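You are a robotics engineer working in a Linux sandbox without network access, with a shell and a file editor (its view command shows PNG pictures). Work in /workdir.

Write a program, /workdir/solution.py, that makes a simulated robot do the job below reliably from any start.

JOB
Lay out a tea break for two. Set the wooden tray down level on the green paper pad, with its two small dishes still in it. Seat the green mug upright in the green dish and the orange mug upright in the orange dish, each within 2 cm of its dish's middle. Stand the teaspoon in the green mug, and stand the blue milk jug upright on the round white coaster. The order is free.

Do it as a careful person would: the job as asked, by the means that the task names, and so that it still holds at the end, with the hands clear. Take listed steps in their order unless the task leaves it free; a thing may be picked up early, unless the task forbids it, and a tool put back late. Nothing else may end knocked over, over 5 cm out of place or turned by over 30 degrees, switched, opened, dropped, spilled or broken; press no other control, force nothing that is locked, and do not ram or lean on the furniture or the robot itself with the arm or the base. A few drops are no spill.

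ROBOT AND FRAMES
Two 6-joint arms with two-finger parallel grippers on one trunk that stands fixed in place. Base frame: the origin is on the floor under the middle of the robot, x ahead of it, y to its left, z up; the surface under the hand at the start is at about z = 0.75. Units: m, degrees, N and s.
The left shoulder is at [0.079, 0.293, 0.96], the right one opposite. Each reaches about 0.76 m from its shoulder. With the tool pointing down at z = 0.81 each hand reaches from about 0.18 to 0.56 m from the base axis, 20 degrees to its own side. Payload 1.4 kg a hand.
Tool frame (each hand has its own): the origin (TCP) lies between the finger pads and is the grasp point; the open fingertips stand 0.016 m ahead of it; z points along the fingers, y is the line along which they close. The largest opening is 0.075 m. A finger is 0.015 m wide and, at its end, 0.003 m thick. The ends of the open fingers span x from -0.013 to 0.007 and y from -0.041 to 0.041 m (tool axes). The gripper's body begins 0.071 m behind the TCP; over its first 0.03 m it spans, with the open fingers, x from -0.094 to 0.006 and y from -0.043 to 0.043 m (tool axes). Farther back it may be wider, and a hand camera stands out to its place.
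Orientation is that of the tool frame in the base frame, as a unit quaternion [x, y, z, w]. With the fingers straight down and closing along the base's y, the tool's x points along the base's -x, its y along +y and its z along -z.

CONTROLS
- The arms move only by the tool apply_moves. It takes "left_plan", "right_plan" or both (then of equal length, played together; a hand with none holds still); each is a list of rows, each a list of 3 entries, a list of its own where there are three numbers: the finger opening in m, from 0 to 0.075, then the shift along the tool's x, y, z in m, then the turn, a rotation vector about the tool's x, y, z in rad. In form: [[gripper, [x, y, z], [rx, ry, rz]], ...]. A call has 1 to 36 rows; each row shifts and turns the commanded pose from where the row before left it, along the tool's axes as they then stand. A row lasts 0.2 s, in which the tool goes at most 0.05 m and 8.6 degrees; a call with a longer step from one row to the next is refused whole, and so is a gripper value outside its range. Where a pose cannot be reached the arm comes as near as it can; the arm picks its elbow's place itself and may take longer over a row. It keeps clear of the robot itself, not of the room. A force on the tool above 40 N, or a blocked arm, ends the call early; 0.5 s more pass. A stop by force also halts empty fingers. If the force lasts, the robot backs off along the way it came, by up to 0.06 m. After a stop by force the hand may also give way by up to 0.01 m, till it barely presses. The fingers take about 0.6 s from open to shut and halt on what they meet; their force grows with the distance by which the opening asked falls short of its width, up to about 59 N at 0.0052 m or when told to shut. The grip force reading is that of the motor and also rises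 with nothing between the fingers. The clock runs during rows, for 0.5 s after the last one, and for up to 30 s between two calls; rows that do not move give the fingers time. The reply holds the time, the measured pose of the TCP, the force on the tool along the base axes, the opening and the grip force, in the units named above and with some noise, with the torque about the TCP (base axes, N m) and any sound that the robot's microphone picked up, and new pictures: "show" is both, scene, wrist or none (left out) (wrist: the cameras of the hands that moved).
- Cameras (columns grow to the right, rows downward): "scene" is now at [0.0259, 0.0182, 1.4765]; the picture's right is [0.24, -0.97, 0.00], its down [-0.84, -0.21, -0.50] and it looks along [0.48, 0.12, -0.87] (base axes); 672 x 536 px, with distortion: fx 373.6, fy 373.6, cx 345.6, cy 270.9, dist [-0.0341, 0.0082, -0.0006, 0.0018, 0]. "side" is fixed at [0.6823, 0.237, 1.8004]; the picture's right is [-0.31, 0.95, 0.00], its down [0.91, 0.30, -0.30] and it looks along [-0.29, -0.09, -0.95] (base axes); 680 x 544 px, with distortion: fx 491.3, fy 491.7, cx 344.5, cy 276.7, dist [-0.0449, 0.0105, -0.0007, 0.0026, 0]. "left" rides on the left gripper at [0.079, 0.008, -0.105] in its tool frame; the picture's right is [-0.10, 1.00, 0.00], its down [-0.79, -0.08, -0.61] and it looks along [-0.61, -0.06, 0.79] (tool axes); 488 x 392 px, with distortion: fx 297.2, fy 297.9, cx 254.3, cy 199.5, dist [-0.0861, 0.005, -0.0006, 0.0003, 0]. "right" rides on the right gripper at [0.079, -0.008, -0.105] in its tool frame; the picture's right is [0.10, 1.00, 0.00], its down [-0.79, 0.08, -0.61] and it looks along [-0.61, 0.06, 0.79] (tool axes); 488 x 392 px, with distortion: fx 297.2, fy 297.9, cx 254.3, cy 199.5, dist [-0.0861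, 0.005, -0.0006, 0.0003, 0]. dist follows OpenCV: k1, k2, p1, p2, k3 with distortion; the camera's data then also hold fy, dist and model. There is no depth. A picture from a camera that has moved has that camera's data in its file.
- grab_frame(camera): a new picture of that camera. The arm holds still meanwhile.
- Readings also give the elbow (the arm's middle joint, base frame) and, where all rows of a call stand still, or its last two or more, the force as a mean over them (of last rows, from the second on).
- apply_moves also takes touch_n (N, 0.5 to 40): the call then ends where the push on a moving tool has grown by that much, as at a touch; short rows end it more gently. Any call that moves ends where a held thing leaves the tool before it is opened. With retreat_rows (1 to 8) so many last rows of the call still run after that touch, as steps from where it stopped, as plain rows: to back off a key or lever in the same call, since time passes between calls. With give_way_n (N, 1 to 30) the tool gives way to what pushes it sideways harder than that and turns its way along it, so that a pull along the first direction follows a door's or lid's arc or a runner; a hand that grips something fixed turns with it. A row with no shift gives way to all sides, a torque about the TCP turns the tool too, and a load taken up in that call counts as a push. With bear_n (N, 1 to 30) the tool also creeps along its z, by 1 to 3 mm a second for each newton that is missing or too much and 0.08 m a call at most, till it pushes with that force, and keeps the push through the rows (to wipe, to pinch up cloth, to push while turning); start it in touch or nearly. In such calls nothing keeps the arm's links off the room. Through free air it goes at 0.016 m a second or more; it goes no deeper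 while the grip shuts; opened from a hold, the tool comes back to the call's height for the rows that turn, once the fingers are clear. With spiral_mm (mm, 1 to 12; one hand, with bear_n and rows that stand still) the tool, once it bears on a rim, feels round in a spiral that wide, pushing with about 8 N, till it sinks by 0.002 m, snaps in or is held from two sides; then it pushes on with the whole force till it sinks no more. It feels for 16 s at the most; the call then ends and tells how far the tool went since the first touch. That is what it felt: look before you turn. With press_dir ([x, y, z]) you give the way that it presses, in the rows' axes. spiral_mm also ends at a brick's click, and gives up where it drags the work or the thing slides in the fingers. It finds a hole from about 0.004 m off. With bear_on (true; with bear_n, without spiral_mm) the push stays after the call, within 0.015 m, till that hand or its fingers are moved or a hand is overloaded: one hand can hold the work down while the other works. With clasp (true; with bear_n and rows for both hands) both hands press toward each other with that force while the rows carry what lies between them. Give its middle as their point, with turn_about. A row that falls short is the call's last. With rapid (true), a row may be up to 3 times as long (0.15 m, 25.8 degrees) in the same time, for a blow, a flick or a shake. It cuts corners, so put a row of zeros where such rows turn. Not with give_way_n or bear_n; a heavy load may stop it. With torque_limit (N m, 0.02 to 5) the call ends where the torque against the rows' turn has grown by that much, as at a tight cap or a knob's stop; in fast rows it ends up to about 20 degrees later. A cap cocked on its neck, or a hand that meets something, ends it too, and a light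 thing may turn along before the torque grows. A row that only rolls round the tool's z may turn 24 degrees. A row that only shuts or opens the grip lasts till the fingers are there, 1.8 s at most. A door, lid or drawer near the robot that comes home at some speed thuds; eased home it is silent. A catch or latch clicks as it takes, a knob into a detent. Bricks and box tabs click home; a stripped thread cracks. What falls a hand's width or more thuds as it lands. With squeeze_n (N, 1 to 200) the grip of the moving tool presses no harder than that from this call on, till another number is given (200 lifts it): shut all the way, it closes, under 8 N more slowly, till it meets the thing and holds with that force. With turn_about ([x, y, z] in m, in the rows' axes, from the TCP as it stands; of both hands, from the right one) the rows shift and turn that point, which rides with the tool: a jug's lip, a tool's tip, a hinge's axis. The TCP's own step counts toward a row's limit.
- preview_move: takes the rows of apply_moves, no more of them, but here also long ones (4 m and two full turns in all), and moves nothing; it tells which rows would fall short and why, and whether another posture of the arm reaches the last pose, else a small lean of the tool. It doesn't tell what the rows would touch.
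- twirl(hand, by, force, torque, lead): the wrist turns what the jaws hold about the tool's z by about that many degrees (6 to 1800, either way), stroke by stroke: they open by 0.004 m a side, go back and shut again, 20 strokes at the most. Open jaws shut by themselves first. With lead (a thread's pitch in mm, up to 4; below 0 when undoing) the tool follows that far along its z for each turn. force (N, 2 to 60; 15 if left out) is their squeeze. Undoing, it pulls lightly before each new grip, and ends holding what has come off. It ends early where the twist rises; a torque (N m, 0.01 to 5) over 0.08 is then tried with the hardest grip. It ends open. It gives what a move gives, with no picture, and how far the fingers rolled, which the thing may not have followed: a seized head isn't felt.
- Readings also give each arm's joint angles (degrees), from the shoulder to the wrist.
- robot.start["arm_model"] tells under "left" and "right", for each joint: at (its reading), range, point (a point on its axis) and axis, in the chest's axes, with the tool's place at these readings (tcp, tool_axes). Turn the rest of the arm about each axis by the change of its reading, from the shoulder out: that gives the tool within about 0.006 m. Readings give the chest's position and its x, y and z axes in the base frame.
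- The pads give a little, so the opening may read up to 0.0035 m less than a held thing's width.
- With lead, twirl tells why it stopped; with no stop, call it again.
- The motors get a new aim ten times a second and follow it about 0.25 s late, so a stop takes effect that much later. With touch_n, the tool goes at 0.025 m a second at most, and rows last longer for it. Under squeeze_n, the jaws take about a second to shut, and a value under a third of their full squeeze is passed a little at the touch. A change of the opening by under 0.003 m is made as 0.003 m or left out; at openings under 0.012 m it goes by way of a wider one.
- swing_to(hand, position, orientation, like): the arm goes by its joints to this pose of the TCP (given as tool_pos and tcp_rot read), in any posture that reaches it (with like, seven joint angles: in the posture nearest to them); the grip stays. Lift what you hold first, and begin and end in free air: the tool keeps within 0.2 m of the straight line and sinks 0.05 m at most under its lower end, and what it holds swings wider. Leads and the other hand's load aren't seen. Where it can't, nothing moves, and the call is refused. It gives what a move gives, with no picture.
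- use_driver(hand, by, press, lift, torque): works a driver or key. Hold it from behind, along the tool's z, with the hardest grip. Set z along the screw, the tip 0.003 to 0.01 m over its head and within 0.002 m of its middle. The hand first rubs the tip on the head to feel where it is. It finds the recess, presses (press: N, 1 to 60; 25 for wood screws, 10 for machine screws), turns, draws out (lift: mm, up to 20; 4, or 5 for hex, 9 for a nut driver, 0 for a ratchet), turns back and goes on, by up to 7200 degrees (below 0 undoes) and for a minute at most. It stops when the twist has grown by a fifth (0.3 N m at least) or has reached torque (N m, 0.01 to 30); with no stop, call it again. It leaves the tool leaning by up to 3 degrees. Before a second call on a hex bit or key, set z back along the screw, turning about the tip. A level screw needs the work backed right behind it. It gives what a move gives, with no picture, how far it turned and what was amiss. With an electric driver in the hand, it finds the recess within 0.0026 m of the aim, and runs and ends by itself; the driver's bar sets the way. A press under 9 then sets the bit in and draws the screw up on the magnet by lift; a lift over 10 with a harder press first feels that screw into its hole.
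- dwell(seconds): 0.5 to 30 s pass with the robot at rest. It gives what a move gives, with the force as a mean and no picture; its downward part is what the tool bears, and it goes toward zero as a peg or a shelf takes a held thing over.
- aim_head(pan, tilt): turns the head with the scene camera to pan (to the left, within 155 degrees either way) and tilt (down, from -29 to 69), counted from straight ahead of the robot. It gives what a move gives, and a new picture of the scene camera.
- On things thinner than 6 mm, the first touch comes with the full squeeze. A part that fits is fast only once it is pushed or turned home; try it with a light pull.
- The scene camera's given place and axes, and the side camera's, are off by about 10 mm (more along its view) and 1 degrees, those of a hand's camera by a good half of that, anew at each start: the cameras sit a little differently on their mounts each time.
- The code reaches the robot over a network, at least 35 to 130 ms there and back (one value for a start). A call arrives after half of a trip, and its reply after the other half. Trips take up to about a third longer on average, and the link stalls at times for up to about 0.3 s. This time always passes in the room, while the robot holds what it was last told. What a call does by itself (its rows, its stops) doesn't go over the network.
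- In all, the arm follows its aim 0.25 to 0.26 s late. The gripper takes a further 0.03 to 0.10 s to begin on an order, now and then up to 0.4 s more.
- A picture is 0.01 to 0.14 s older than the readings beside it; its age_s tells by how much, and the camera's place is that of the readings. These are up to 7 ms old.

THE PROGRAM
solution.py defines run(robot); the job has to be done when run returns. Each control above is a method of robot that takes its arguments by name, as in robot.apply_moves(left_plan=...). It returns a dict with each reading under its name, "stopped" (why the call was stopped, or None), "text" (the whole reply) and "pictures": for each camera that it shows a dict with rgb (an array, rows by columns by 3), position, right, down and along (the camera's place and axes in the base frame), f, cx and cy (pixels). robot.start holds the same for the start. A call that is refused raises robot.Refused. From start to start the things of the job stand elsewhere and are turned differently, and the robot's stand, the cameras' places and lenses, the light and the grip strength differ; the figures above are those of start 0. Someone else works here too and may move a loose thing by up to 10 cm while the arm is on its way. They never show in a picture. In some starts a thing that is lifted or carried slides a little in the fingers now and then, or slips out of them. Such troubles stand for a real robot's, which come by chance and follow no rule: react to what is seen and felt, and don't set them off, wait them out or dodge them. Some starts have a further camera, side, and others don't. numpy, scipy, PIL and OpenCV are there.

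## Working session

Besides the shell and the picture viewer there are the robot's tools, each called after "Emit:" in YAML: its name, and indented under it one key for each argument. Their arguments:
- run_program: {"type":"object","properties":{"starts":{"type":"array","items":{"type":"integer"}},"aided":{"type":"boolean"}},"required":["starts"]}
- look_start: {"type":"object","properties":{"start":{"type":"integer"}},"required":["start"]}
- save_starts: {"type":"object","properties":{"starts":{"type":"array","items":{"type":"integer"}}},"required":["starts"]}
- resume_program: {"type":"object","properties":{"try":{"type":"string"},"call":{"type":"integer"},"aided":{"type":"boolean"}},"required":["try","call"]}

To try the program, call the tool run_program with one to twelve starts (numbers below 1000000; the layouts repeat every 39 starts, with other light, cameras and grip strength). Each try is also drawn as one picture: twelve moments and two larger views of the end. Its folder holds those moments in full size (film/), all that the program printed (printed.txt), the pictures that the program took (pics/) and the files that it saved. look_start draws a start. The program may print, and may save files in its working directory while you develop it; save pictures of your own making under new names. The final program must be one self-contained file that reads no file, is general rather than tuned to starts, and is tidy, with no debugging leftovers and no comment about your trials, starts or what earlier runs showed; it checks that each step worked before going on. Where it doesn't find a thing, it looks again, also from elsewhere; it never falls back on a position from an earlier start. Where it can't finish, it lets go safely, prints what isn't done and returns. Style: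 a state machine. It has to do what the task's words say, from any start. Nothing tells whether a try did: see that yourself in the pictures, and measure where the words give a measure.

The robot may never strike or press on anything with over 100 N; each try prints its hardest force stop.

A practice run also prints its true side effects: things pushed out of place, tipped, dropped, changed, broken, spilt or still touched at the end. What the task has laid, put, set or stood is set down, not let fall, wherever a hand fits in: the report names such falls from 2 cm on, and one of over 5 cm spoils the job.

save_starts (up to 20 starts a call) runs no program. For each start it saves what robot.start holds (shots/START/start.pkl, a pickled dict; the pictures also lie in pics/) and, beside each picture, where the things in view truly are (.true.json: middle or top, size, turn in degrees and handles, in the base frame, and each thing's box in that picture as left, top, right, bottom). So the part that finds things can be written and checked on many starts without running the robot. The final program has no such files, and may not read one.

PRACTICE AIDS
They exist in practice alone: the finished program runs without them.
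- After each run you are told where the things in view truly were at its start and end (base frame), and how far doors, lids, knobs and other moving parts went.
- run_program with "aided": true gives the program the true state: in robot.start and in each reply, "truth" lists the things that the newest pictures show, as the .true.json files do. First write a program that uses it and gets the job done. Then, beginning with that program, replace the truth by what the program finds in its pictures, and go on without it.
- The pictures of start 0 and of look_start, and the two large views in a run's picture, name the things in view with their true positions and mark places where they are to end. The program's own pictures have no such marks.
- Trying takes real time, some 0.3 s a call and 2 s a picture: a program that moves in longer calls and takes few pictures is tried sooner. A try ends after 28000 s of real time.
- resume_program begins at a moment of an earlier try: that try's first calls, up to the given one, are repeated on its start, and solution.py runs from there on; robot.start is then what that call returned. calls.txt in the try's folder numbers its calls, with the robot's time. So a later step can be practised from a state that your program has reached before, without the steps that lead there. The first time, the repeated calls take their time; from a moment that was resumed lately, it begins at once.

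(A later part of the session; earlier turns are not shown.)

```bash
cd /workdir && cat prog/c_scene.py
```

```text
# ---------------------------------------------------------------- seeing

# Each paint as log red over green, log blue over green and log brightness, all relative to the table top.
PAINTS = {"table": (0, 0, 0), "paper": (-0.42, -0.03, -0.14), "green": (-0.62, -0.4, -0.8), "orange": (0.54, -0.8, -0.8),
          "mint": (-0.48, -0.1, -0.28), "peach": (0.34, -0.15, -0.35), "blue": (-0.62, 0.87, -1.0),
          "white": (-0.09, 0.34, 0.19), "wood": (0.12, 0, -0.2), "mouth": (-0.05, 0.26, -0.3),
          "steel": (-0.02, 0.3, -0.4), "dark": (-0.08, 0.3, -1.5), "shade": (0.2, 0.05, -0.85)}
FOUND, IN_SIGHT = 0.6, 0.3   # the least match, and the least share in sight, at which a thing counts as seen
OUTLINED = 0.45              # the share of its outline that must lie on edges to bear that out


def contrast_axis(paint, behind):
    """Weights that turn the difference between two paints into 1, trusting hue more than brightness."""
    change = np.subtract(paint, behind)
    weighted = change * (1, 0.6, 0.15)
    return weighted / np.maximum((weighted * change).sum(-1, keepdims=True), 1e-3)


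def backdrops(layers):
    """The colour behind a thing that stands on the bare table, or before each of the layers."""
    return np.array([PAINTS["table"]] + [PAINTS[paint or "table"] for _, paint, _ in layers])


def log_colours(rgb):
    red, green, blue = np.moveaxis(np.log(rgb.astype(np.float32) + 6), 2, 0)
    return np.dstack([red - green - 0.09, blue - green + 0.35, green - 5.3])


def colour_cast(picture):
    """By how much the hue of the table top in a picture is off."""
    rgb = picture["rgb"][::4, ::4]
    colour = log_colours(rgb)
    table = (abs(colour) < (0.16, 0.12, 0.5)).all(2) & (rgb.max(2) < 252)
    return np.median(colour[table], 0) * (1, 1, 0) if table.mean() > 0.05 else np.zeros(3)


class View:
    """A picture, with maps of how well each pixel suits each paint."""

    def __init__(self, picture, cast=0):
        self.rgb = picture["rgb"].astype(np.float32)
        self.size = np.array(self.rgb.shape[1::-1])
        self.focal = np.array([picture["f"], picture.get("fy", picture["f"])])
        self.centre = np.array([picture["cx"], picture["cy"]])
        self.distortion = picture.get("dist", np.zeros(5))
        axes = Rotation.from_matrix(np.transpose([picture[key] for key in ("right", "down", "along")]))
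        self.given_pose = frame(picture["position"], axes.as_matrix())
        self.colour = log_colours(cv2.GaussianBlur(self.rgb, (0, 0), 0.7)) - np.float32(cast)
        u, v, light = np.moveaxis(self.colour, 2, 0)
        greenish, reddish = ramp(u, -0.15, -0.3) * ramp(v, 0.4, 0.25), ramp(u, 0.14, 0.24)
        grey = ramp(v, 0.08, 0.18) * ramp(abs(u + 0.04), 0.24, 0.16)
        woody = ramp(u, -0.08, 0) * ramp(u, 0.5, 0.38)
        self.maps = {"paper": greenish, "mint": greenish, "green": ramp(u + 0.15 * v, -0.1, -0.22) * ramp(v, 0.2, 0.1),
                     "peach": reddish * ramp(u - 0.8 * v + 0.3 * light, -0.05, 0.1), "orange": reddish,
                     "blue": ramp(v - u, 0.6, 0.9) * ramp(v, 0.35, 0.5), "white": grey * ramp(light, -0.7, -0.4),
                     "mouth": grey * ramp(light, -2.2, -1.7), "steel": ramp(v, -0.15, -0.05) * ramp(abs(u), 0.3, 0.2),
                     "wood": woody, "shade": woody, "dark": ramp(light, -0.4, -0.8),
                     "table": ramp(abs(u), 0.16, 0.12) * ramp(v, 0.11, 0.08) * ramp(light, -0.8, -0.6)}

    def pixels(self, points):
        x, y = np.moveaxis(points[..., :2] / np.maximum(points[..., 2:], 1e-3), -1, 0)
        k1, k2, p1, p2 = self.distortion[:4]
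        r2 = np.minimum(x * x + y * y, 2.0)
        k = 1 + k1 * r2 + k2 * r2 * r2
        return np.stack([x * k + 2 * p1 * x * y + p2 * (r2 + 2 * x * x),
                         y * k + 2 * p2 * x * y + p1 * (r2 + 2 * y * y)], -1) * self.focal + self.centre

    def inside(self, pixels, border=1):
        return ((pixels > border) & (pixels < self.size - 1 - border)).all(-1)

    def sample(self, image, pixels):
        return cv2.remap(image, pixels.astype(np.float32), None, cv2.INTER_LINEAR, borderMode=cv2.BORDER_REPLICATE)

    def match(self, probes, poses, hidden):
        """For poses in the camera's frame: how well the probes suit the picture, and what share of them is in sight."""
        scores, shares = [], []
        for probe in probes:
            points = transform(poses, probe.points)
            pixels = self.pixels(points)
            weight = np.ones(points.shape[:2])
            if probe.facing is not None:
                facing = probe.facing @ np.swapaxes(poses[:, :3, :3], 1, 2)
                cosine = -(facing * points).sum(2) / np.linalg.norm(facing, axis=2) / np.linalg.norm(points, axis=2)
                weight = ramp(cosine, 0.03, 0.2)
            seen = weight * self.inside(pixels) * (points[..., 2] > 0.03) * (self.sample(hidden, pixels) == 0)
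            suits = self.sample(self.maps[probe.paint], pixels)
            for beside in (self.pixels(transform(poses, others)) for others in probe.beside):
                seen *= self.inside(beside) * (self.sample(hidden, beside) == 0)
                change = self.sample(self.colour, pixels) - self.sample(self.colour, beside)
                suits = np.minimum(suits, ramp(change @ contrast_axis(PAINTS[probe.paint], PAINTS[probe.against]), 0.05, 0.35))
            scores.append(((seen * suits).sum(1) + FOUND) / (seen.sum(1) + 1))
            shares.append(seen.sum(1) / np.maximum(weight.sum(1), 1e-6))
        return (np.min(scores, 0) + np.mean(scores, 0)) / 2, np.mean(shares, 0)

    @staticmethod
    def outlines(pieces):
        """The corners of each convex piece's outline, in the camera's frame."""
        for piece in pieces:
            piece = piece[piece[:, 2] > 0.02]
            flat = (piece[:, :2] / piece[:, 2:]).astype(np.float32)
            if len(piece) > 2 and (flat.min(0) < 1.5).all() and (flat.max(0) > -1.5).all():
                corners = cv2.convexHull(flat, returnPoints=False)[:, 0]
                yield piece[np.r_[corners, corners[0]]]

    def draw(self, layers):
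        """For layers (owner, paint, pieces) from back to front: the number of the one that each pixel shows."""
        index = np.zeros(self.rgb.shape[:2], np.uint8)
        for number, (_, _, pieces) in enumerate(layers, 1):
            for corners in self.outlines(pieces):
                cv2.fillPoly(index, [np.round(np.clip(self.pixels(corners), -3000, 3000) * 8).astype(np.int32)], number, shift=3)
        return index

    def trace(self, layers, spacing=4):
        """Samples the outlines that stay in sight: their layer, the layer behind, the point and its normal."""
        samples = [np.zeros((0, 6))]
        for number, (_, paint, pieces) in enumerate(layers, 1):
            for corners in self.outlines(pieces if paint else ()):
                sides = np.diff(np.clip(self.pixels(corners), -3000, 3000), axis=0)
                lengths = np.hypot(*sides.T) + 1e-9
                ends = np.r_[0, np.cumsum(lengths)]
                way = np.arange(spacing / 2, ends[-1], spacing)
                k = np.searchsorted(ends, way) - 1
                share = ((way - ends[k]) / lengths[k])[:, None]
                share = share * corners[k, 2:] / (share * corners[k, 2:] + (1 - share) * corners[k + 1, 2:])
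                samples.append(np.c_[np.full(len(k), number), corners[k] + (corners[k + 1] - corners[k]) * share,
                                     sides[k, ::-1] * (1, -1) / lengths[k, None]])
        samples = np.vstack(samples)
        samples = samples[self.inside(self.pixels(samples[:, 1:4]), 5)]
        layer, points, normals = samples[:, 0].astype(int), samples[:, 1:4], samples[:, 4:]
        index, pixels = self.draw(layers), self.pixels(points)
        deep, within, behind, far = (index[tuple(np.round(pixels + off * normals).astype(int).T[::-1])] for off in (-3, -1, 2.5, 4.5))
        free = (within == layer) & (deep <= layer) & (behind < layer) & (far < layer)
        return layer[free], behind[free], points[free], normals[free]

    def edges(self, paint, behind, pixels, normals, reach):
        """Looks across one outline for a paint's edge: how many pixels out it lies, and how sure that is."""
        def across(image, offsets):
            return self.sample(image, pixels[:, None] + normals[:, None] * offsets[..., None])

        wide = np.arange(-reach - 4, reach + 5.0)[None]
        level = (across(self.colour, wide) * contrast_axis(PAINTS[paint], behind)[:, None]).sum(2)
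        step = cv2.filter2D(level, -1, np.array([[0.2, 0.4, 0.4, 0, -0.4, -0.4, -0.2]]))
        suits = across(self.maps[paint], wide)
        peak = (step[:, 4:-4] >= step[:, 3:-5]) & (step[:, 4:-4] >= step[:, 5:-3])
        sure = peak * ramp(step[:, 4:-4], 0.05, 0.55) * np.maximum(suits[:, 3:-5], suits[:, 2:-6])
        offsets, rows, expected, slack = wide[0, 4:-4], np.arange(len(pixels)), 0, reach
        if reach > 5:
            shifts = np.transpose(grid(*[np.linspace(-reach, reach, 25)] * 2))
            shifts = shifts[np.hypot(*shifts.T) <= reach]
            slack = 2 + reach / 8
            spread = cv2.dilate(sure, np.ones((1, 1 + 2 * int(slack / 2)), np.uint8))
            votes = spread[rows, np.round(shifts @ normals.T).astype(int) + reach].sum(1)
            expected = normals @ shifts[np.argmax(votes * (1 - 0.3 * (shifts ** 2).sum(1) / reach ** 2)), :, None]
        nearness = np.exp(-0.7 * ((offsets - expected) / slack) ** 2) * np.ones_like(sure)
        best = np.argmax(sure * nearness, 1)
        fine = offsets[best, None] + np.arange(-3, 3.1, 0.5)
        strip = across(self.rgb, fine)
        slope = -(np.diff(strip, axis=1) * (strip[:, :3].mean(1) - strip[:, -3:].mean(1))[:, None]).sum(2)
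        slope = np.maximum(slope, 0) ** 2 + 1e-6
        sure = sure[rows, best] * (nearness[rows, best] > 0.1)
        return (slope * (fine[:, 1:] - 0.25)).sum(1) / slope.sum(1), sure * (sure > 0.2)


def changed_share(before, after):
    """How much of the disc in a square patch shows colours that were nowhere near there before."""
    after = after - np.median(after - before, (0, 1))
    near = np.ones((5, 5), np.uint8)
    excess = np.maximum(after - cv2.dilate(before, near), cv2.erode(before, near) - after)
    disc = cv2.getStructuringElement(cv2.MORPH_ELLIPSE, before.shape[:2]) > 0
    return (excess.max(2) > 0.07)[disc].mean()


def spread(shifts, turns):
    """Standard deviations of a step, from millimetres and degrees."""
    return np.r_[np.broadcast_to(shifts, 3) / 1000, np.radians(np.broadcast_to(turns, 3))]


CAMERA_ERROR, MOUNT_ERROR = spread((8, 8, 14), 0.9), spread((3, 3, 6), 0.5)
JOINT_ERROR, FLEX = np.radians((0.8, 0.6, 0.6, 2.0, 2.0, 3.0)), spread(1.5, 0.7)
STANDING, IN_HAND = spread((12, 12, 0.5), (0.3, 0.3, 12)), spread(4, 5)
SET_DOWN, LEANING, LYING = spread((4, 4, 1.5), (1.5, 1.5, 4)), spread(10, 12), spread((10, 3, 10), (2, 10, 8))
DRIFT, SLIDE = spread((1, 1, 0.1), (0.05, 0.05, 1)), spread(1.5, 2)


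class Scene:
    """Where things, hands and cameras truly are: a tree of poses, each with a Kalman filtered correction.

    A hand's pose is its reading, corrected for constant errors of the joints and for a flex that
    changes with the posture. Every picture is fitted with all of these at once.
    """

    def __init__(self, start):
        nodes = [*SHAPES, *SIDES, *(side + " joints" for side in SIDES), *(name + " camera" for name in (*SIDES, "scene", "side"))]
        self.slot = {node: slice(6 * i, 6 * i + 6) for i, node in enumerate(nodes)}
        self.mean, self.covariance = np.zeros(6 * len(nodes)), np.eye(6 * len(nodes))
        self.parent, self.base, self.lever, self.joints, self.gap = {}, {}, {}, {}, {}
        self.missing = set(SHAPES)
        self.refuted = {name: [] for name in SHAPES}   # where a hand has looked for it in vain
        self.unsteady = set()                          # vessels that may lean or lie
        self.set_down = set()                          # things that still stand as a hand left them
        self.bare_table = np.zeros((0, 2), np.float32)
        self.empty_mouth = None
        self.casts = {camera: [colour_cast(picture)] for camera, picture in start["pictures"].items()}
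        for side in SIDES:
            self.reset(side + " joints", None, np.eye(4), JOINT_ERROR)
            self.reset(side, side + " joints", np.eye(4), FLEX)
        self.read(start)
        for side in SIDES:
            mount = np.linalg.inv(self.reading(side)) @ View(start["pictures"][side]).given_pose
            self.reset(side + " camera", side, mount, MOUNT_ERROR)
        for camera in ("scene", "side"):
            self.reset(camera + " camera", None, np.eye(4), CAMERA_ERROR)

    def reset(self, node, parent, pose, deviation):
        slot = self.slot[node]
        self.parent[node], self.base[node], self.mean[slot] = parent, pose, 0
        self.covariance[slot], self.covariance[:, slot] = 0, 0
        self.covariance[slot, slot] = np.diag(deviation ** 2)

    def loosen(self, node, deviation):
        self.covariance[self.slot[node], self.slot[node]] += np.diag(deviation ** 2)

    def read(self, reply):
        for side in SIDES:
            reading = frame(reply[side + "_tool_pos"], Rotation.from_quat(reply[side + "_tcp_rot"]).as_matrix())
            joints = joints_for(side, reading)
            kept = np.exp(-np.linalg.norm(joints - self.joints.get(side, joints)) / 80)
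            slot = self.slot[side]
            self.mean[slot] *= kept
            self.covariance[slot] *= kept
            self.covariance[:, slot] *= kept
            self.loosen(side, FLEX * np.sqrt(1 - kept ** 2))
            self.base[side + " joints"], self.lever[side + " joints"] = reading, jacobian(side, joints)
            self.joints[side], self.gap[side] = joints, reply[side + "_finger_gap"]

    def reading(self, side):
        return self.base[side + " joints"]

    def joint_readings(self, side, tools):
        """What the joints read when a hand truly has these poses, or is as near to them as it can come."""
        joints = joints_for(side, tools @ np.linalg.inv(self.local(side))) - np.degrees(self.mean[self.slot[side + " joints"]])
        return within_limits(joints)

    def local(self, node):
        correction = self.mean[self.slot[node]]
        if node in self.lever:
            side = node.split()[0]
            return tool_pose(side, self.joints[side] + np.degrees(correction))
        return self.base[node] @ nudge(correction)

    def pose(self, node):
        return self.pose(self.parent[node]) @ self.local(node) if self.parent[node] else self.local(node)

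    def lineage(self, node):
        return [node] + self.lineage(self.parent[node]) if node else []

    def known(self):
        return [name for name in SHAPES if name in self.base]

    def held(self, name):
        return any(node in SIDES for node in self.lineage(name))

    def in_hand(self, name):
        return self.local(name)
< truncated lines 265-373 >
..., 0, 0):
            layers = self.layers(camera, names)
            layer, behind, points, normals = view.trace(layers)
            found = []
            for number in np.unique(layer):
                (owner, paint, _), own = layers[number - 1], layer == number
                rows = self.sensitivity(view, camera, owner, points[own], normals[own])
                doubt = np.sqrt(((rows @ self.covariance) * rows).sum(1).max())
                reach = max(3, int(narrowing * min(4 + 2.5 * doubt, 50)))
                offsets, sure = view.edges(paint, backdrops(layers)[behind[own]], view.pixels(points[own]), normals[own], reach)
                found.append((rows, offsets, sure / max(2, own.sum() / 15), np.full(own.sum(), reach)))
            if "spoon" in names and camera in SIDES and narrowing < 0.5:
                found += self.stem_end(view, camera, names)
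            if not found:
                break
            rows, offsets, weights, reaches = map(np.concatenate, zip(*found))
            step = np.zeros(len(prior))
            for tolerance in (1, 0.5, 0.3, 0.2):
                trust = weights / (1 + ((offsets - rows @ step) / np.maximum(tolerance * reaches, 1.2)) ** 2) ** 2
                total = information + rows.T @ (rows * trust[:, None])
                step = np.linalg.solve(total, rows.T @ (trust * offsets) - information @ (self.mean - prior))
            self.mean = self.mean + step
        return np.linalg.inv(total)

    def note_table(self, view, camera):
        """Adds the large stretches of bare table top that a picture shows, as points a centimetre apart."""
        x, y = np.meshgrid(np.arange(-0.2, 1.3, 0.01), np.arange(-1, 1, 0.01))
        spots = transform(np.linalg.inv(self.pose(camera + " camera")), np.dstack([x, y, np.full_like(x, TABLE)]))
        pixels = view.pixels(spots)
        bare = view.inside(pixels) & (spots[..., 2] > 0.1) & (view.sample(view.maps["table"], pixels) > 0.5)
        bare = cv2.morphologyEx(bare.astype(np.uint8), cv2.MORPH_OPEN, np.ones((3, 3), np.uint8))
        stretch = cv2.connectedComponents(bare)[1]
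        large = (bare > 0) & (np.bincount(stretch.ravel())[stretch] > 300)
        self.bare_table = np.unique(np.vstack([self.bare_table, np.c_[x[large], y[large]]]).astype(np.float32), axis=0)

    def table_margin(self, poses):
        """How far poses lie within the outline of all the table top that has been seen."""
        if len(self.bare_table) < 3:
            return np.full(len(poses), np.inf)
        outline = cv2.convexHull(self.bare_table)[:, 0]
        sides = np.roll(outline, -1, 0) - outline
        inward = sides[:, ::-1] * (-1, 1) / np.hypot(*sides.T)[:, None]
        return (poses[:, :2, 3] @ inward.T - (outline * inward).sum(1)).min(1)

    def is_bare(self, poses, radius):
        """Whether the table top has been seen bare all round poses."""
        seen = cKDTree(self.bare_table).query_ball_point(poses[:, :2, 3], radius, return_length=True)
        return seen > 0.93 * np.pi * (radius / 0.01) ** 2

    def hidden_from(self, view, camera, name, others):
        """The pixels in which the robot or other things may cover a thing."""
        return view.draw(self.layers(camera, [other for other in others if other != name and {name, other} != set(DISHES.values())
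                                              and SHAPES[other].level >= SHAPES[name].level])).clip(0, 1)

    def likely_spots(self, camera, name, others):
        """Upright poses, on the table within the arms' reach, at which a thing is to be sought."""
        x, y = grid(np.arange(0.05, 0.96, 0.005), np.arange(-0.75, 0.75, 0.005))
        poses = shift(x, y, self.floor_under(name, x, y))
        eye = self.pose(camera + " camera")
        likely = (np.hypot(x - 0.06, abs(y) - 0.3) < 0.88) & (self.table_margin(poses) > -0.02)
        likely &= distance(poses, eye) < 2.8 * (eye[2, 3] - TABLE)
        for other in others:
            if {name, other} <= set(with_contents("tray")):
                likely &= distance(poses, self.pose(other)) < (0.08 if "tray" in (name, other) else 0.15)
        if camera not in SIDES:
            likely &= sum(distance(poses, place) < 0.04 for place in self.refuted[name]) < 2
        return poses[likely]

    def candidates(self, view, camera, name, others):
        """A few poses at which the colours suit a standing thing best."""
        if name == "tray" and camera in SIDES and not set(DISHES.values()) & set(others):
            return
        shape, into = SHAPES[name], np.linalg.inv(self.pose(camera + " camera"))
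        hidden, poses = self.hidden_from(view, camera, name, others), self.likely_spots(camera, name, others)
        if name != "tray" and len(shape.yaws) > 1:
            poses = poses[np.argsort(-self.ranks(view, shape.probes[:1], into @ poses, hidden))[:300]]
        poses = (poses[:, None] @ turn("z", np.array(shape.yaws))).reshape(-1, 4, 4)
        poses = poses[np.argsort(-self.ranks(view, shape.probes, into @ poses, hidden))]
        for _ in range(3):
            if len(poses):
                score, share = view.match(shape.probes, into @ poses[:1], hidden)
                if score[0] > FOUND and share[0] > shape.findable:
                    yield poses[0]
                poses = poses[distance(poses, poses[0]) > 0.05]

    def toppled_candidates(self, view, camera, name, others):
        """For each of several ways to lean or lie, the pose in which a vessel covers the most of its paint."""
        into, wall = np.linalg.inv(self.pose(camera + " camera")), self.paint_gain(view, camera, name, others)
        ends = (view.maps["mouth"] - 0.3) * (wall != 0) if name in DISHES else wall

        def covered(poses, *gains):
            total = 0
            for (points, normals), gain in zip(can_faces(), gains):
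                points, normals = transform(into @ poses, points), normals @ np.swapaxes((into @ poses)[:, :3, :3], 1, 2)
                area, pixels = -(normals * points).sum(2) / np.linalg.norm(points, axis=2), view.pixels(points)
                total += (area.clip(0) * view.inside(pixels) * (points[..., 2] > 0.03) * view.sample(gain, pixels)).sum(1)
            return total

        spots = self.likely_spots(camera, name, others)[::3]
        if not len(spots):
            return
        near = spots[distance(spots, spots[covered(spots, wall).argmax()]) < 0.07]
        for tilt, roll in ((20, 0), (40, 0), (65, 0), (89, 65), (89, -65)):   # lying, it rests on its handle
            middle = 0.038 * np.sin(np.radians(tilt)) + MUG_HEIGHT / 2 * np.cos(np.radians(tilt))
            attitudes = turn("z", np.arange(0, 360, 12)) @ turn("y", tilt) @ turn("z", roll) @ shift(z=-MUG_HEIGHT / 2)
            poses = (near[:, None] @ shift(z=middle) @ attitudes).reshape(-1, 4, 4)
            scores = covered(poses, wall, ends, wall * (roll != 0))
            if scores.max() > 5:
                yield from [poses[scores.argmax()], poses[scores.argmax()] @ END_FOR_END][:2 if roll else 1]

    def search(self, view, camera, name, others):
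        """The candidate that its outline bears out best, or None. Tray and dishes bear out each other."""
        poses = list(self.candidates(view, camera, name, others))
        if name in DISHES.values():
            return poses[0] if poses else None
        if name == "tray" and poses:   # its walls have several edges side by side
            poses = poses[0] @ shift([0, -0.015, 0.015, 0, 0], [0, 0, 0, -0.015, 0.015])
        if name in self.unsteady:
            poses += self.toppled_candidates(view, camera, name, others)
        best, best_share = None, -1 if name == "tray" else OUTLINED - 0.05
        for pose in poses:
            trial = deepcopy(self)
            trial.move(name, pose)
            trial.fit(view, camera, [*others, name])
            if name in VESSELS:
                handle = turn("z", trial.handle_turn(view, camera, name, others))
                pose = pose @ handle
                trial.move(name, trial.pose(name) @ handle)
                trial.fit(view, camera, [*others, name])
            share = trial.outline_share(view, camera, name, others)
            if name in self.unsteady & set(self.base):   # a vessel that topples keeps its foot near where it was
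                share -= 0.1 * (distance(pose @ END_FOR_END, self.pose(name)) < distance(pose, self.pose(name)))
            if share > best_share:
                best, best_share = pose, share + 0.05
        return best

    @staticmethod
    def ranks(view, probes, poses, hidden):
        results = [view.match(probes, part, hidden) for part in np.array_split(poses, 1 + len(poses) // 4000) if len(part)]
        return np.concatenate([[]] + [0.3 + (score - 0.3) * np.sqrt(share) for score, share in results])

    def paint_gain(self, view, camera, name, others):
        """For each pixel: above zero if a vessel's paint stands out there, below if not, and zero where it would be hidden."""
        paint = SHAPES[name].parts[0][0]
        below = self.layers(camera, [other for other in others if other not in VESSELS])
        behind = backdrops(below)[view.draw(below)]
        level = ((view.colour - behind) * contrast_axis(PAINTS[paint], behind)).sum(2)
        near_paint = cv2.dilate(view.maps[paint], np.ones((5, 5), np.uint8))
        return (ramp(level, 0.1, 0.5) * near_paint - 0.3) * (self.hidden_from(view, camera, name, others) == 0)

    def handle_turn(self, view, camera, name, others):
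        """By how much a vessel must be turned for its handle to lie where the picture shows one."""
        (paint, pieces), gain = SHAPES[name].parts[0], self.paint_gain(view, camera, name, others)
        pose, angles = np.linalg.inv(self.pose(camera + " camera")) @ self.pose(name), np.arange(0, 360, 10)
        areas = np.array([gain[view.draw([(name, paint, [transform(pose @ turn("z", angle), piece) for piece in pieces])]) > 0].sum()
                          for angle in angles]) * (pose[2, 3] / view.focal[0]) ** 2
        settled = np.degrees(np.sqrt(self.covariance[self.slot[name], self.slot[name]][5, 5])) < 8
        return angles[np.argmax(areas + (2e-4 if settled else 3e-5) * (angles == 0))]

    def outline_share(self, view, camera, name, others):
        """How much of a thing's outline, as far as it is in sight, lies on an edge of its paint."""
        layers = self.layers(camera, {name, *others})
        layer, behind, points, normals = view.trace(layers)
        hits = []
        for number in np.unique(layer):
            (owner, paint, _), own = layers[number - 1], layer == number
            if owner == name:
                offsets, sure = view.edges(paint, backdrops(layers)[behind[own]], view.pixels(points[own]), normals[own], 5)
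                hits.extend((sure > 0.3) & (abs(offsets) < 1.3 + 0.001 * view.focal[0] / points[own, 2]))
        return sum(hits) / (len(hits) + 5)

    def judge(self, view, camera, name, others):
        """True if the picture shows the thing in its place, False if it shows that it is not there, None if it cannot tell."""
        if any(self.judge(view, camera, dish, others) for dish in with_contents(name)[1:] if dish in others):
            return True
        for mug in others:
            if DISHES.get(mug) == name and not self.held(mug) and distance(self.pose(mug), self.pose(name)) < 0.03:
                return self.judge(view, camera, mug, others) or None   # the mug covers and shades its dish
        score, share = view.match(SHAPES[name].probes, np.linalg.inv(self.pose(camera + " camera")) @ self.pose(name)[None],
                                  self.hidden_from(view, camera, name, others))
        if share[0] < IN_SIGHT:
            return None
        return bool(score[0] > FOUND or self.outline_share(view, camera, name, others) > OUTLINED)

    def sees_spoon_in_mug(self, view):
        """Compares the green mug's mouth in a picture of the head camera with how it looked while empty."""
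        x, y = np.meshgrid(*[np.linspace(-0.03, 0.03, 41)] * 2)
        pose = np.linalg.inv(self.pose("scene camera")) @ shift(*self.pose("green mug")[:3, 3])
        mouth = view.sample(view.colour, view.pixels(transform(pose, np.dstack([x, y, np.full_like(x, MUG_HEIGHT)]))))
        if not self.spoon_in_mug() or self.empty_mouth is None:
            self.empty_mouth = mouth
        return changed_share(self.empty_mouth, mouth) > 0.03

    def observe(self, picture, camera, wanted=()):
        """Updates the estimate from a picture, and searches it for wanted things that are not where they were.

        Returns the names of the things that it shows.
        """
        self.casts[camera].append(colour_cast(picture))
        view = View(picture, np.median(self.casts[camera], 0))
        if camera not in SIDES:
            self.base[camera + " camera"] = view.given_pose
            self.note_table(view, camera)
        for name in self.known():
            self.loosen(name, SLIDE if self.parent[name] in SIDES else DRIFT)
        wanted = [name for name in SHAPES if name in wanted and not (name in self.base and self.held(name))]
        # Pictures show too little of the spoon to follow it while it is in a hand or in the mug.
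        names = [name for name in self.known() if name not in self.missing and not (name == "spoon" and self.parent[name])]
        prior = self.mean.copy()

        def refit():
            self.mean = prior.copy()
            return self.fit(view, camera, names)

        def move(name, pose):
            self.move(name, pose)
            for thing in with_contents(name):
                prior[self.slot[thing]] = 0

        covariance = refit()
        gone = [name for name in names if self.judge(view, camera, name, names) is False]
        if gone:
            names = [name for name in names if name not in gone]
            for name in set(gone) & set(wanted) if camera in SIDES else ():
                self.refuted[name].append(self.pose(name))
            covariance = refit()
        in_mug = set()
        if camera == "scene" and "spoon" in wanted and "green mug" in names and self.sees_spoon_in_mug(view):
            in_mug.add("spoon")
        sought = [name for name in wanted if name not in names and name not in in_mug]
        for name in sought:
            pose = self.search(view, camera, name, names)
            if pose is not None:
                move(name, pose)
                names.append(name)
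        if set(sought) & set(names):
            covariance = refit()
        for name in set(wanted) & set(names) & set(VESSELS) - self.set_down:
            angle = self.handle_turn(view, camera, name, names)
            if angle:
                move(name, self.pose(name) @ turn("z", angle))
                covariance = refit()
        self.covariance = covariance
        shown = in_mug | {name for name in names if self.judge(view, camera, name, names)}
        self.missing = (self.missing | set(sought)) - shown
        return shown
```

```bash
cd /workdir && sed -n 262,376p prog/c_scene.py
```

```text
    def in_hand(self, name):
        return self.local(name)

    def attach(self, name, side, pose):
        self.reset(name, side, pose, IN_HAND)
        for names in (self.missing, self.unsteady, self.set_down):
            names.discard(name)

    def detach(self, name, height):
        self.put(name, levelled(self.pose(name), height), SET_DOWN)
        self.set_down.add(name)

    def spoon_in_mug(self):
        return self.parent.get("spoon") == "green mug"

    def centre_in_hand(self, name):
        return transform(self.in_hand(name), SKINS[name][:, :3]).mean(0)

    def lose(self, name):
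        """Notes that a thing has left the hand and has come to rest somewhere below."""
        pose = self.pose(name)
        if name == "spoon" and np.hypot(*(pose - self.pose("green mug"))[:2, 3]) < MUG_RADIUS:
            self.reset(name, "green mug", shift(z=MUG_FLOOR) @ SPOON_UPRIGHT, SET_DOWN)
        else:
            self.put(name, levelled(pose, self.floor_under(name, *pose[:2, 3])))
        self.missing |= set(with_contents(name))
        self.unsteady |= {name} & set(VESSELS)

    def put(self, name, pose, deviation=STANDING):
        carrier = "tray" if name in DISHES.values() and "tray" in self.base else None
        self.reset(name, carrier, np.linalg.inv(self.pose(carrier)) @ pose if carrier else pose, deviation)

    def move(self, name, pose):
        """Puts a thing where it has been found, and leaves its contents where they are."""
        contents = {dish: self.pose(dish) for dish in with_contents(name)[1:] if dish in self.base}
        for thing, place in {name: pose, **contents}.items():
            self.put(thing, place, STANDING if thing not in self.unsteady else LYING if tilt_of(place) > 80 else LEANING)
        self.set_down.discard(name)

    def floor_under(self, name, x, y):
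        """The height at which a thing would stand at these places."""
        floor = np.full(np.shape(x), TABLE + TRAY_FLOOR * (name in DISHES.values()))
        for support, half, rise in (("pad", PAD_HALF, PAD_HEIGHT), ("coaster", 0.035, COASTER_HEIGHT), ("tray", TRAY_HALF, TRAY_FLOOR),
                                    ("green dish", 0.025, DISH_SEAT), ("orange dish", 0.025, DISH_SEAT)):
            if support in self.base and SHAPES[support].level < SHAPES[name].level:
                pose = self.pose(support)
                over = (abs((np.stack([x, y], -1) - pose[:2, 3]) @ pose[:2, :2]) < half).all(-1)
                floor = np.where(over, np.maximum(floor, pose[2, 3] + rise), floor)
        return floor

    def layers(self, camera, names):
        """What the camera should see, back to front. Layers without a paint only hide others."""
        eye = self.pose(camera + " camera")
        into = np.linalg.inv(eye)

        def order(name):
            return SHAPES[name].level + 5 * (self.held(name) and name != "spoon"), -np.hypot(*(self.pose(name) - eye)[:2, 3])

        def in_view(mug, end):
            return ((np.linalg.inv(self.pose(mug)) @ eye)[2, 3] - end) * np.sign(end - MUG_HEIGHT / 2) > 0.01

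        layers = [(name, paint, [transform(into @ self.pose(name), piece) for piece in pieces])
                  for name in sorted(names, key=order) for paint, pieces in SHAPES[name].parts
                  if paint != "mouth" or in_view(name, pieces[0][0, 2])]
        layers.append(("plate", None, [transform(into, oblong(*PLATE_HALF, PLATE_TOP))]))
        for side in SIDES:
            hand = into @ self.pose(side)
            if side == camera:
                empty = self.gap[side] > 0.02 and side not in [self.parent[name] for name in self.known()]
                layers.append((side, "dark" if empty else None, [transform(hand, piece) for piece in finger_pieces(self.gap[side])]))
                layers.append((side, None, [transform(hand, piece) for piece in palm_pieces(self.gap[side])]))
            else:
                layers.append((side, None, [transform(into, piece) for piece in arm_pieces(side, self.joints[side], self.gap[side])]))
        return layers

    def sensitivity(self, view, camera, owner, points, normals):
        """How far outline points move along their normals, in pixels, with each entry of the state."""
        across = normals * view.focal / points[:, 2:]
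        push = np.c_[across, -(across * points[:, :2]).sum(1) / points[:, 2]]
        into = np.linalg.inv(self.pose(camera + " camera"))
        rows = np.zeros((len(points), len(self.mean)))
        for sign, leaf in ((1, owner), (-1, camera + " camera")):
            for node in self.lineage(leaf):
                pose = into @ self.pose(node)
                local = np.c_[push @ pose[:3, :3], np.cross(points - pose[:3, 3], push) @ pose[:3, :3]]
                rows[:, self.slot[node]] += sign * local @ self.lever.get(node, np.eye(6))
        return rows

    def stem_end(self, view, camera, names):
        """The end of the spoon's stem as one more edge for the fit, if it shows clearly; little else fixes the spoon lengthwise."""
        y, x = np.meshgrid(np.linspace(-0.008, 0.008, 33), SPOON_END - np.arange(-60, 45) * 0.0005)
        points = transform(np.linalg.inv(self.pose(camera + " camera")) @ self.pose("spoon"), np.dstack([x, y, np.interp(x, STEM_X, STEM_Z)]))
        pixels = view.pixels(points)
        if not view.inside(pixels).all() or view.sample(self.hidden_from(view, camera, "spoon", names), pixels).any():
            return []
        strip = view.sample(view.colour, pixels)
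        beside = np.linspace(strip[:, :2].mean(1), strip[:, -2:].mean(1), 33, axis=1)
        steel = ramp(np.sort(np.linalg.norm((strip - beside) * (1, 1, 0.2), axis=2))[:, -5], 0.06, 0.16)
        end = np.argmax(np.cumsum(steel - 0.5))
        if not 10 < end < len(steel) - 10 or steel[:end].mean() < 0.7 or steel[end + 6:end + 30].max() > 0.5:
            return []
        expected, outward = pixels[60, 16], pixels[61, 16] - pixels[59, 16]
        outward /= np.hypot(*outward)
        rows = self.sensitivity(view, camera, "spoon", points[60, 16, None], outward[None])
        return [(rows, [(pixels[end, 16] - expected) @ outward], [3], [60])]

    def fit(self, view, camera, names):
        """Moves the estimate until the outlines lie on the picture's edges. Returns the new covariance."""
        prior, information = self.mean.copy(), np.linalg.inv(self.covariance)
        total = information
        for narrowing in (1, 0.6, 0.3, 0.15, 0, 0):
            layers = self.layers(camera, names)
            layer, behind, points, normals = view.trace(layers)
            found = []
```

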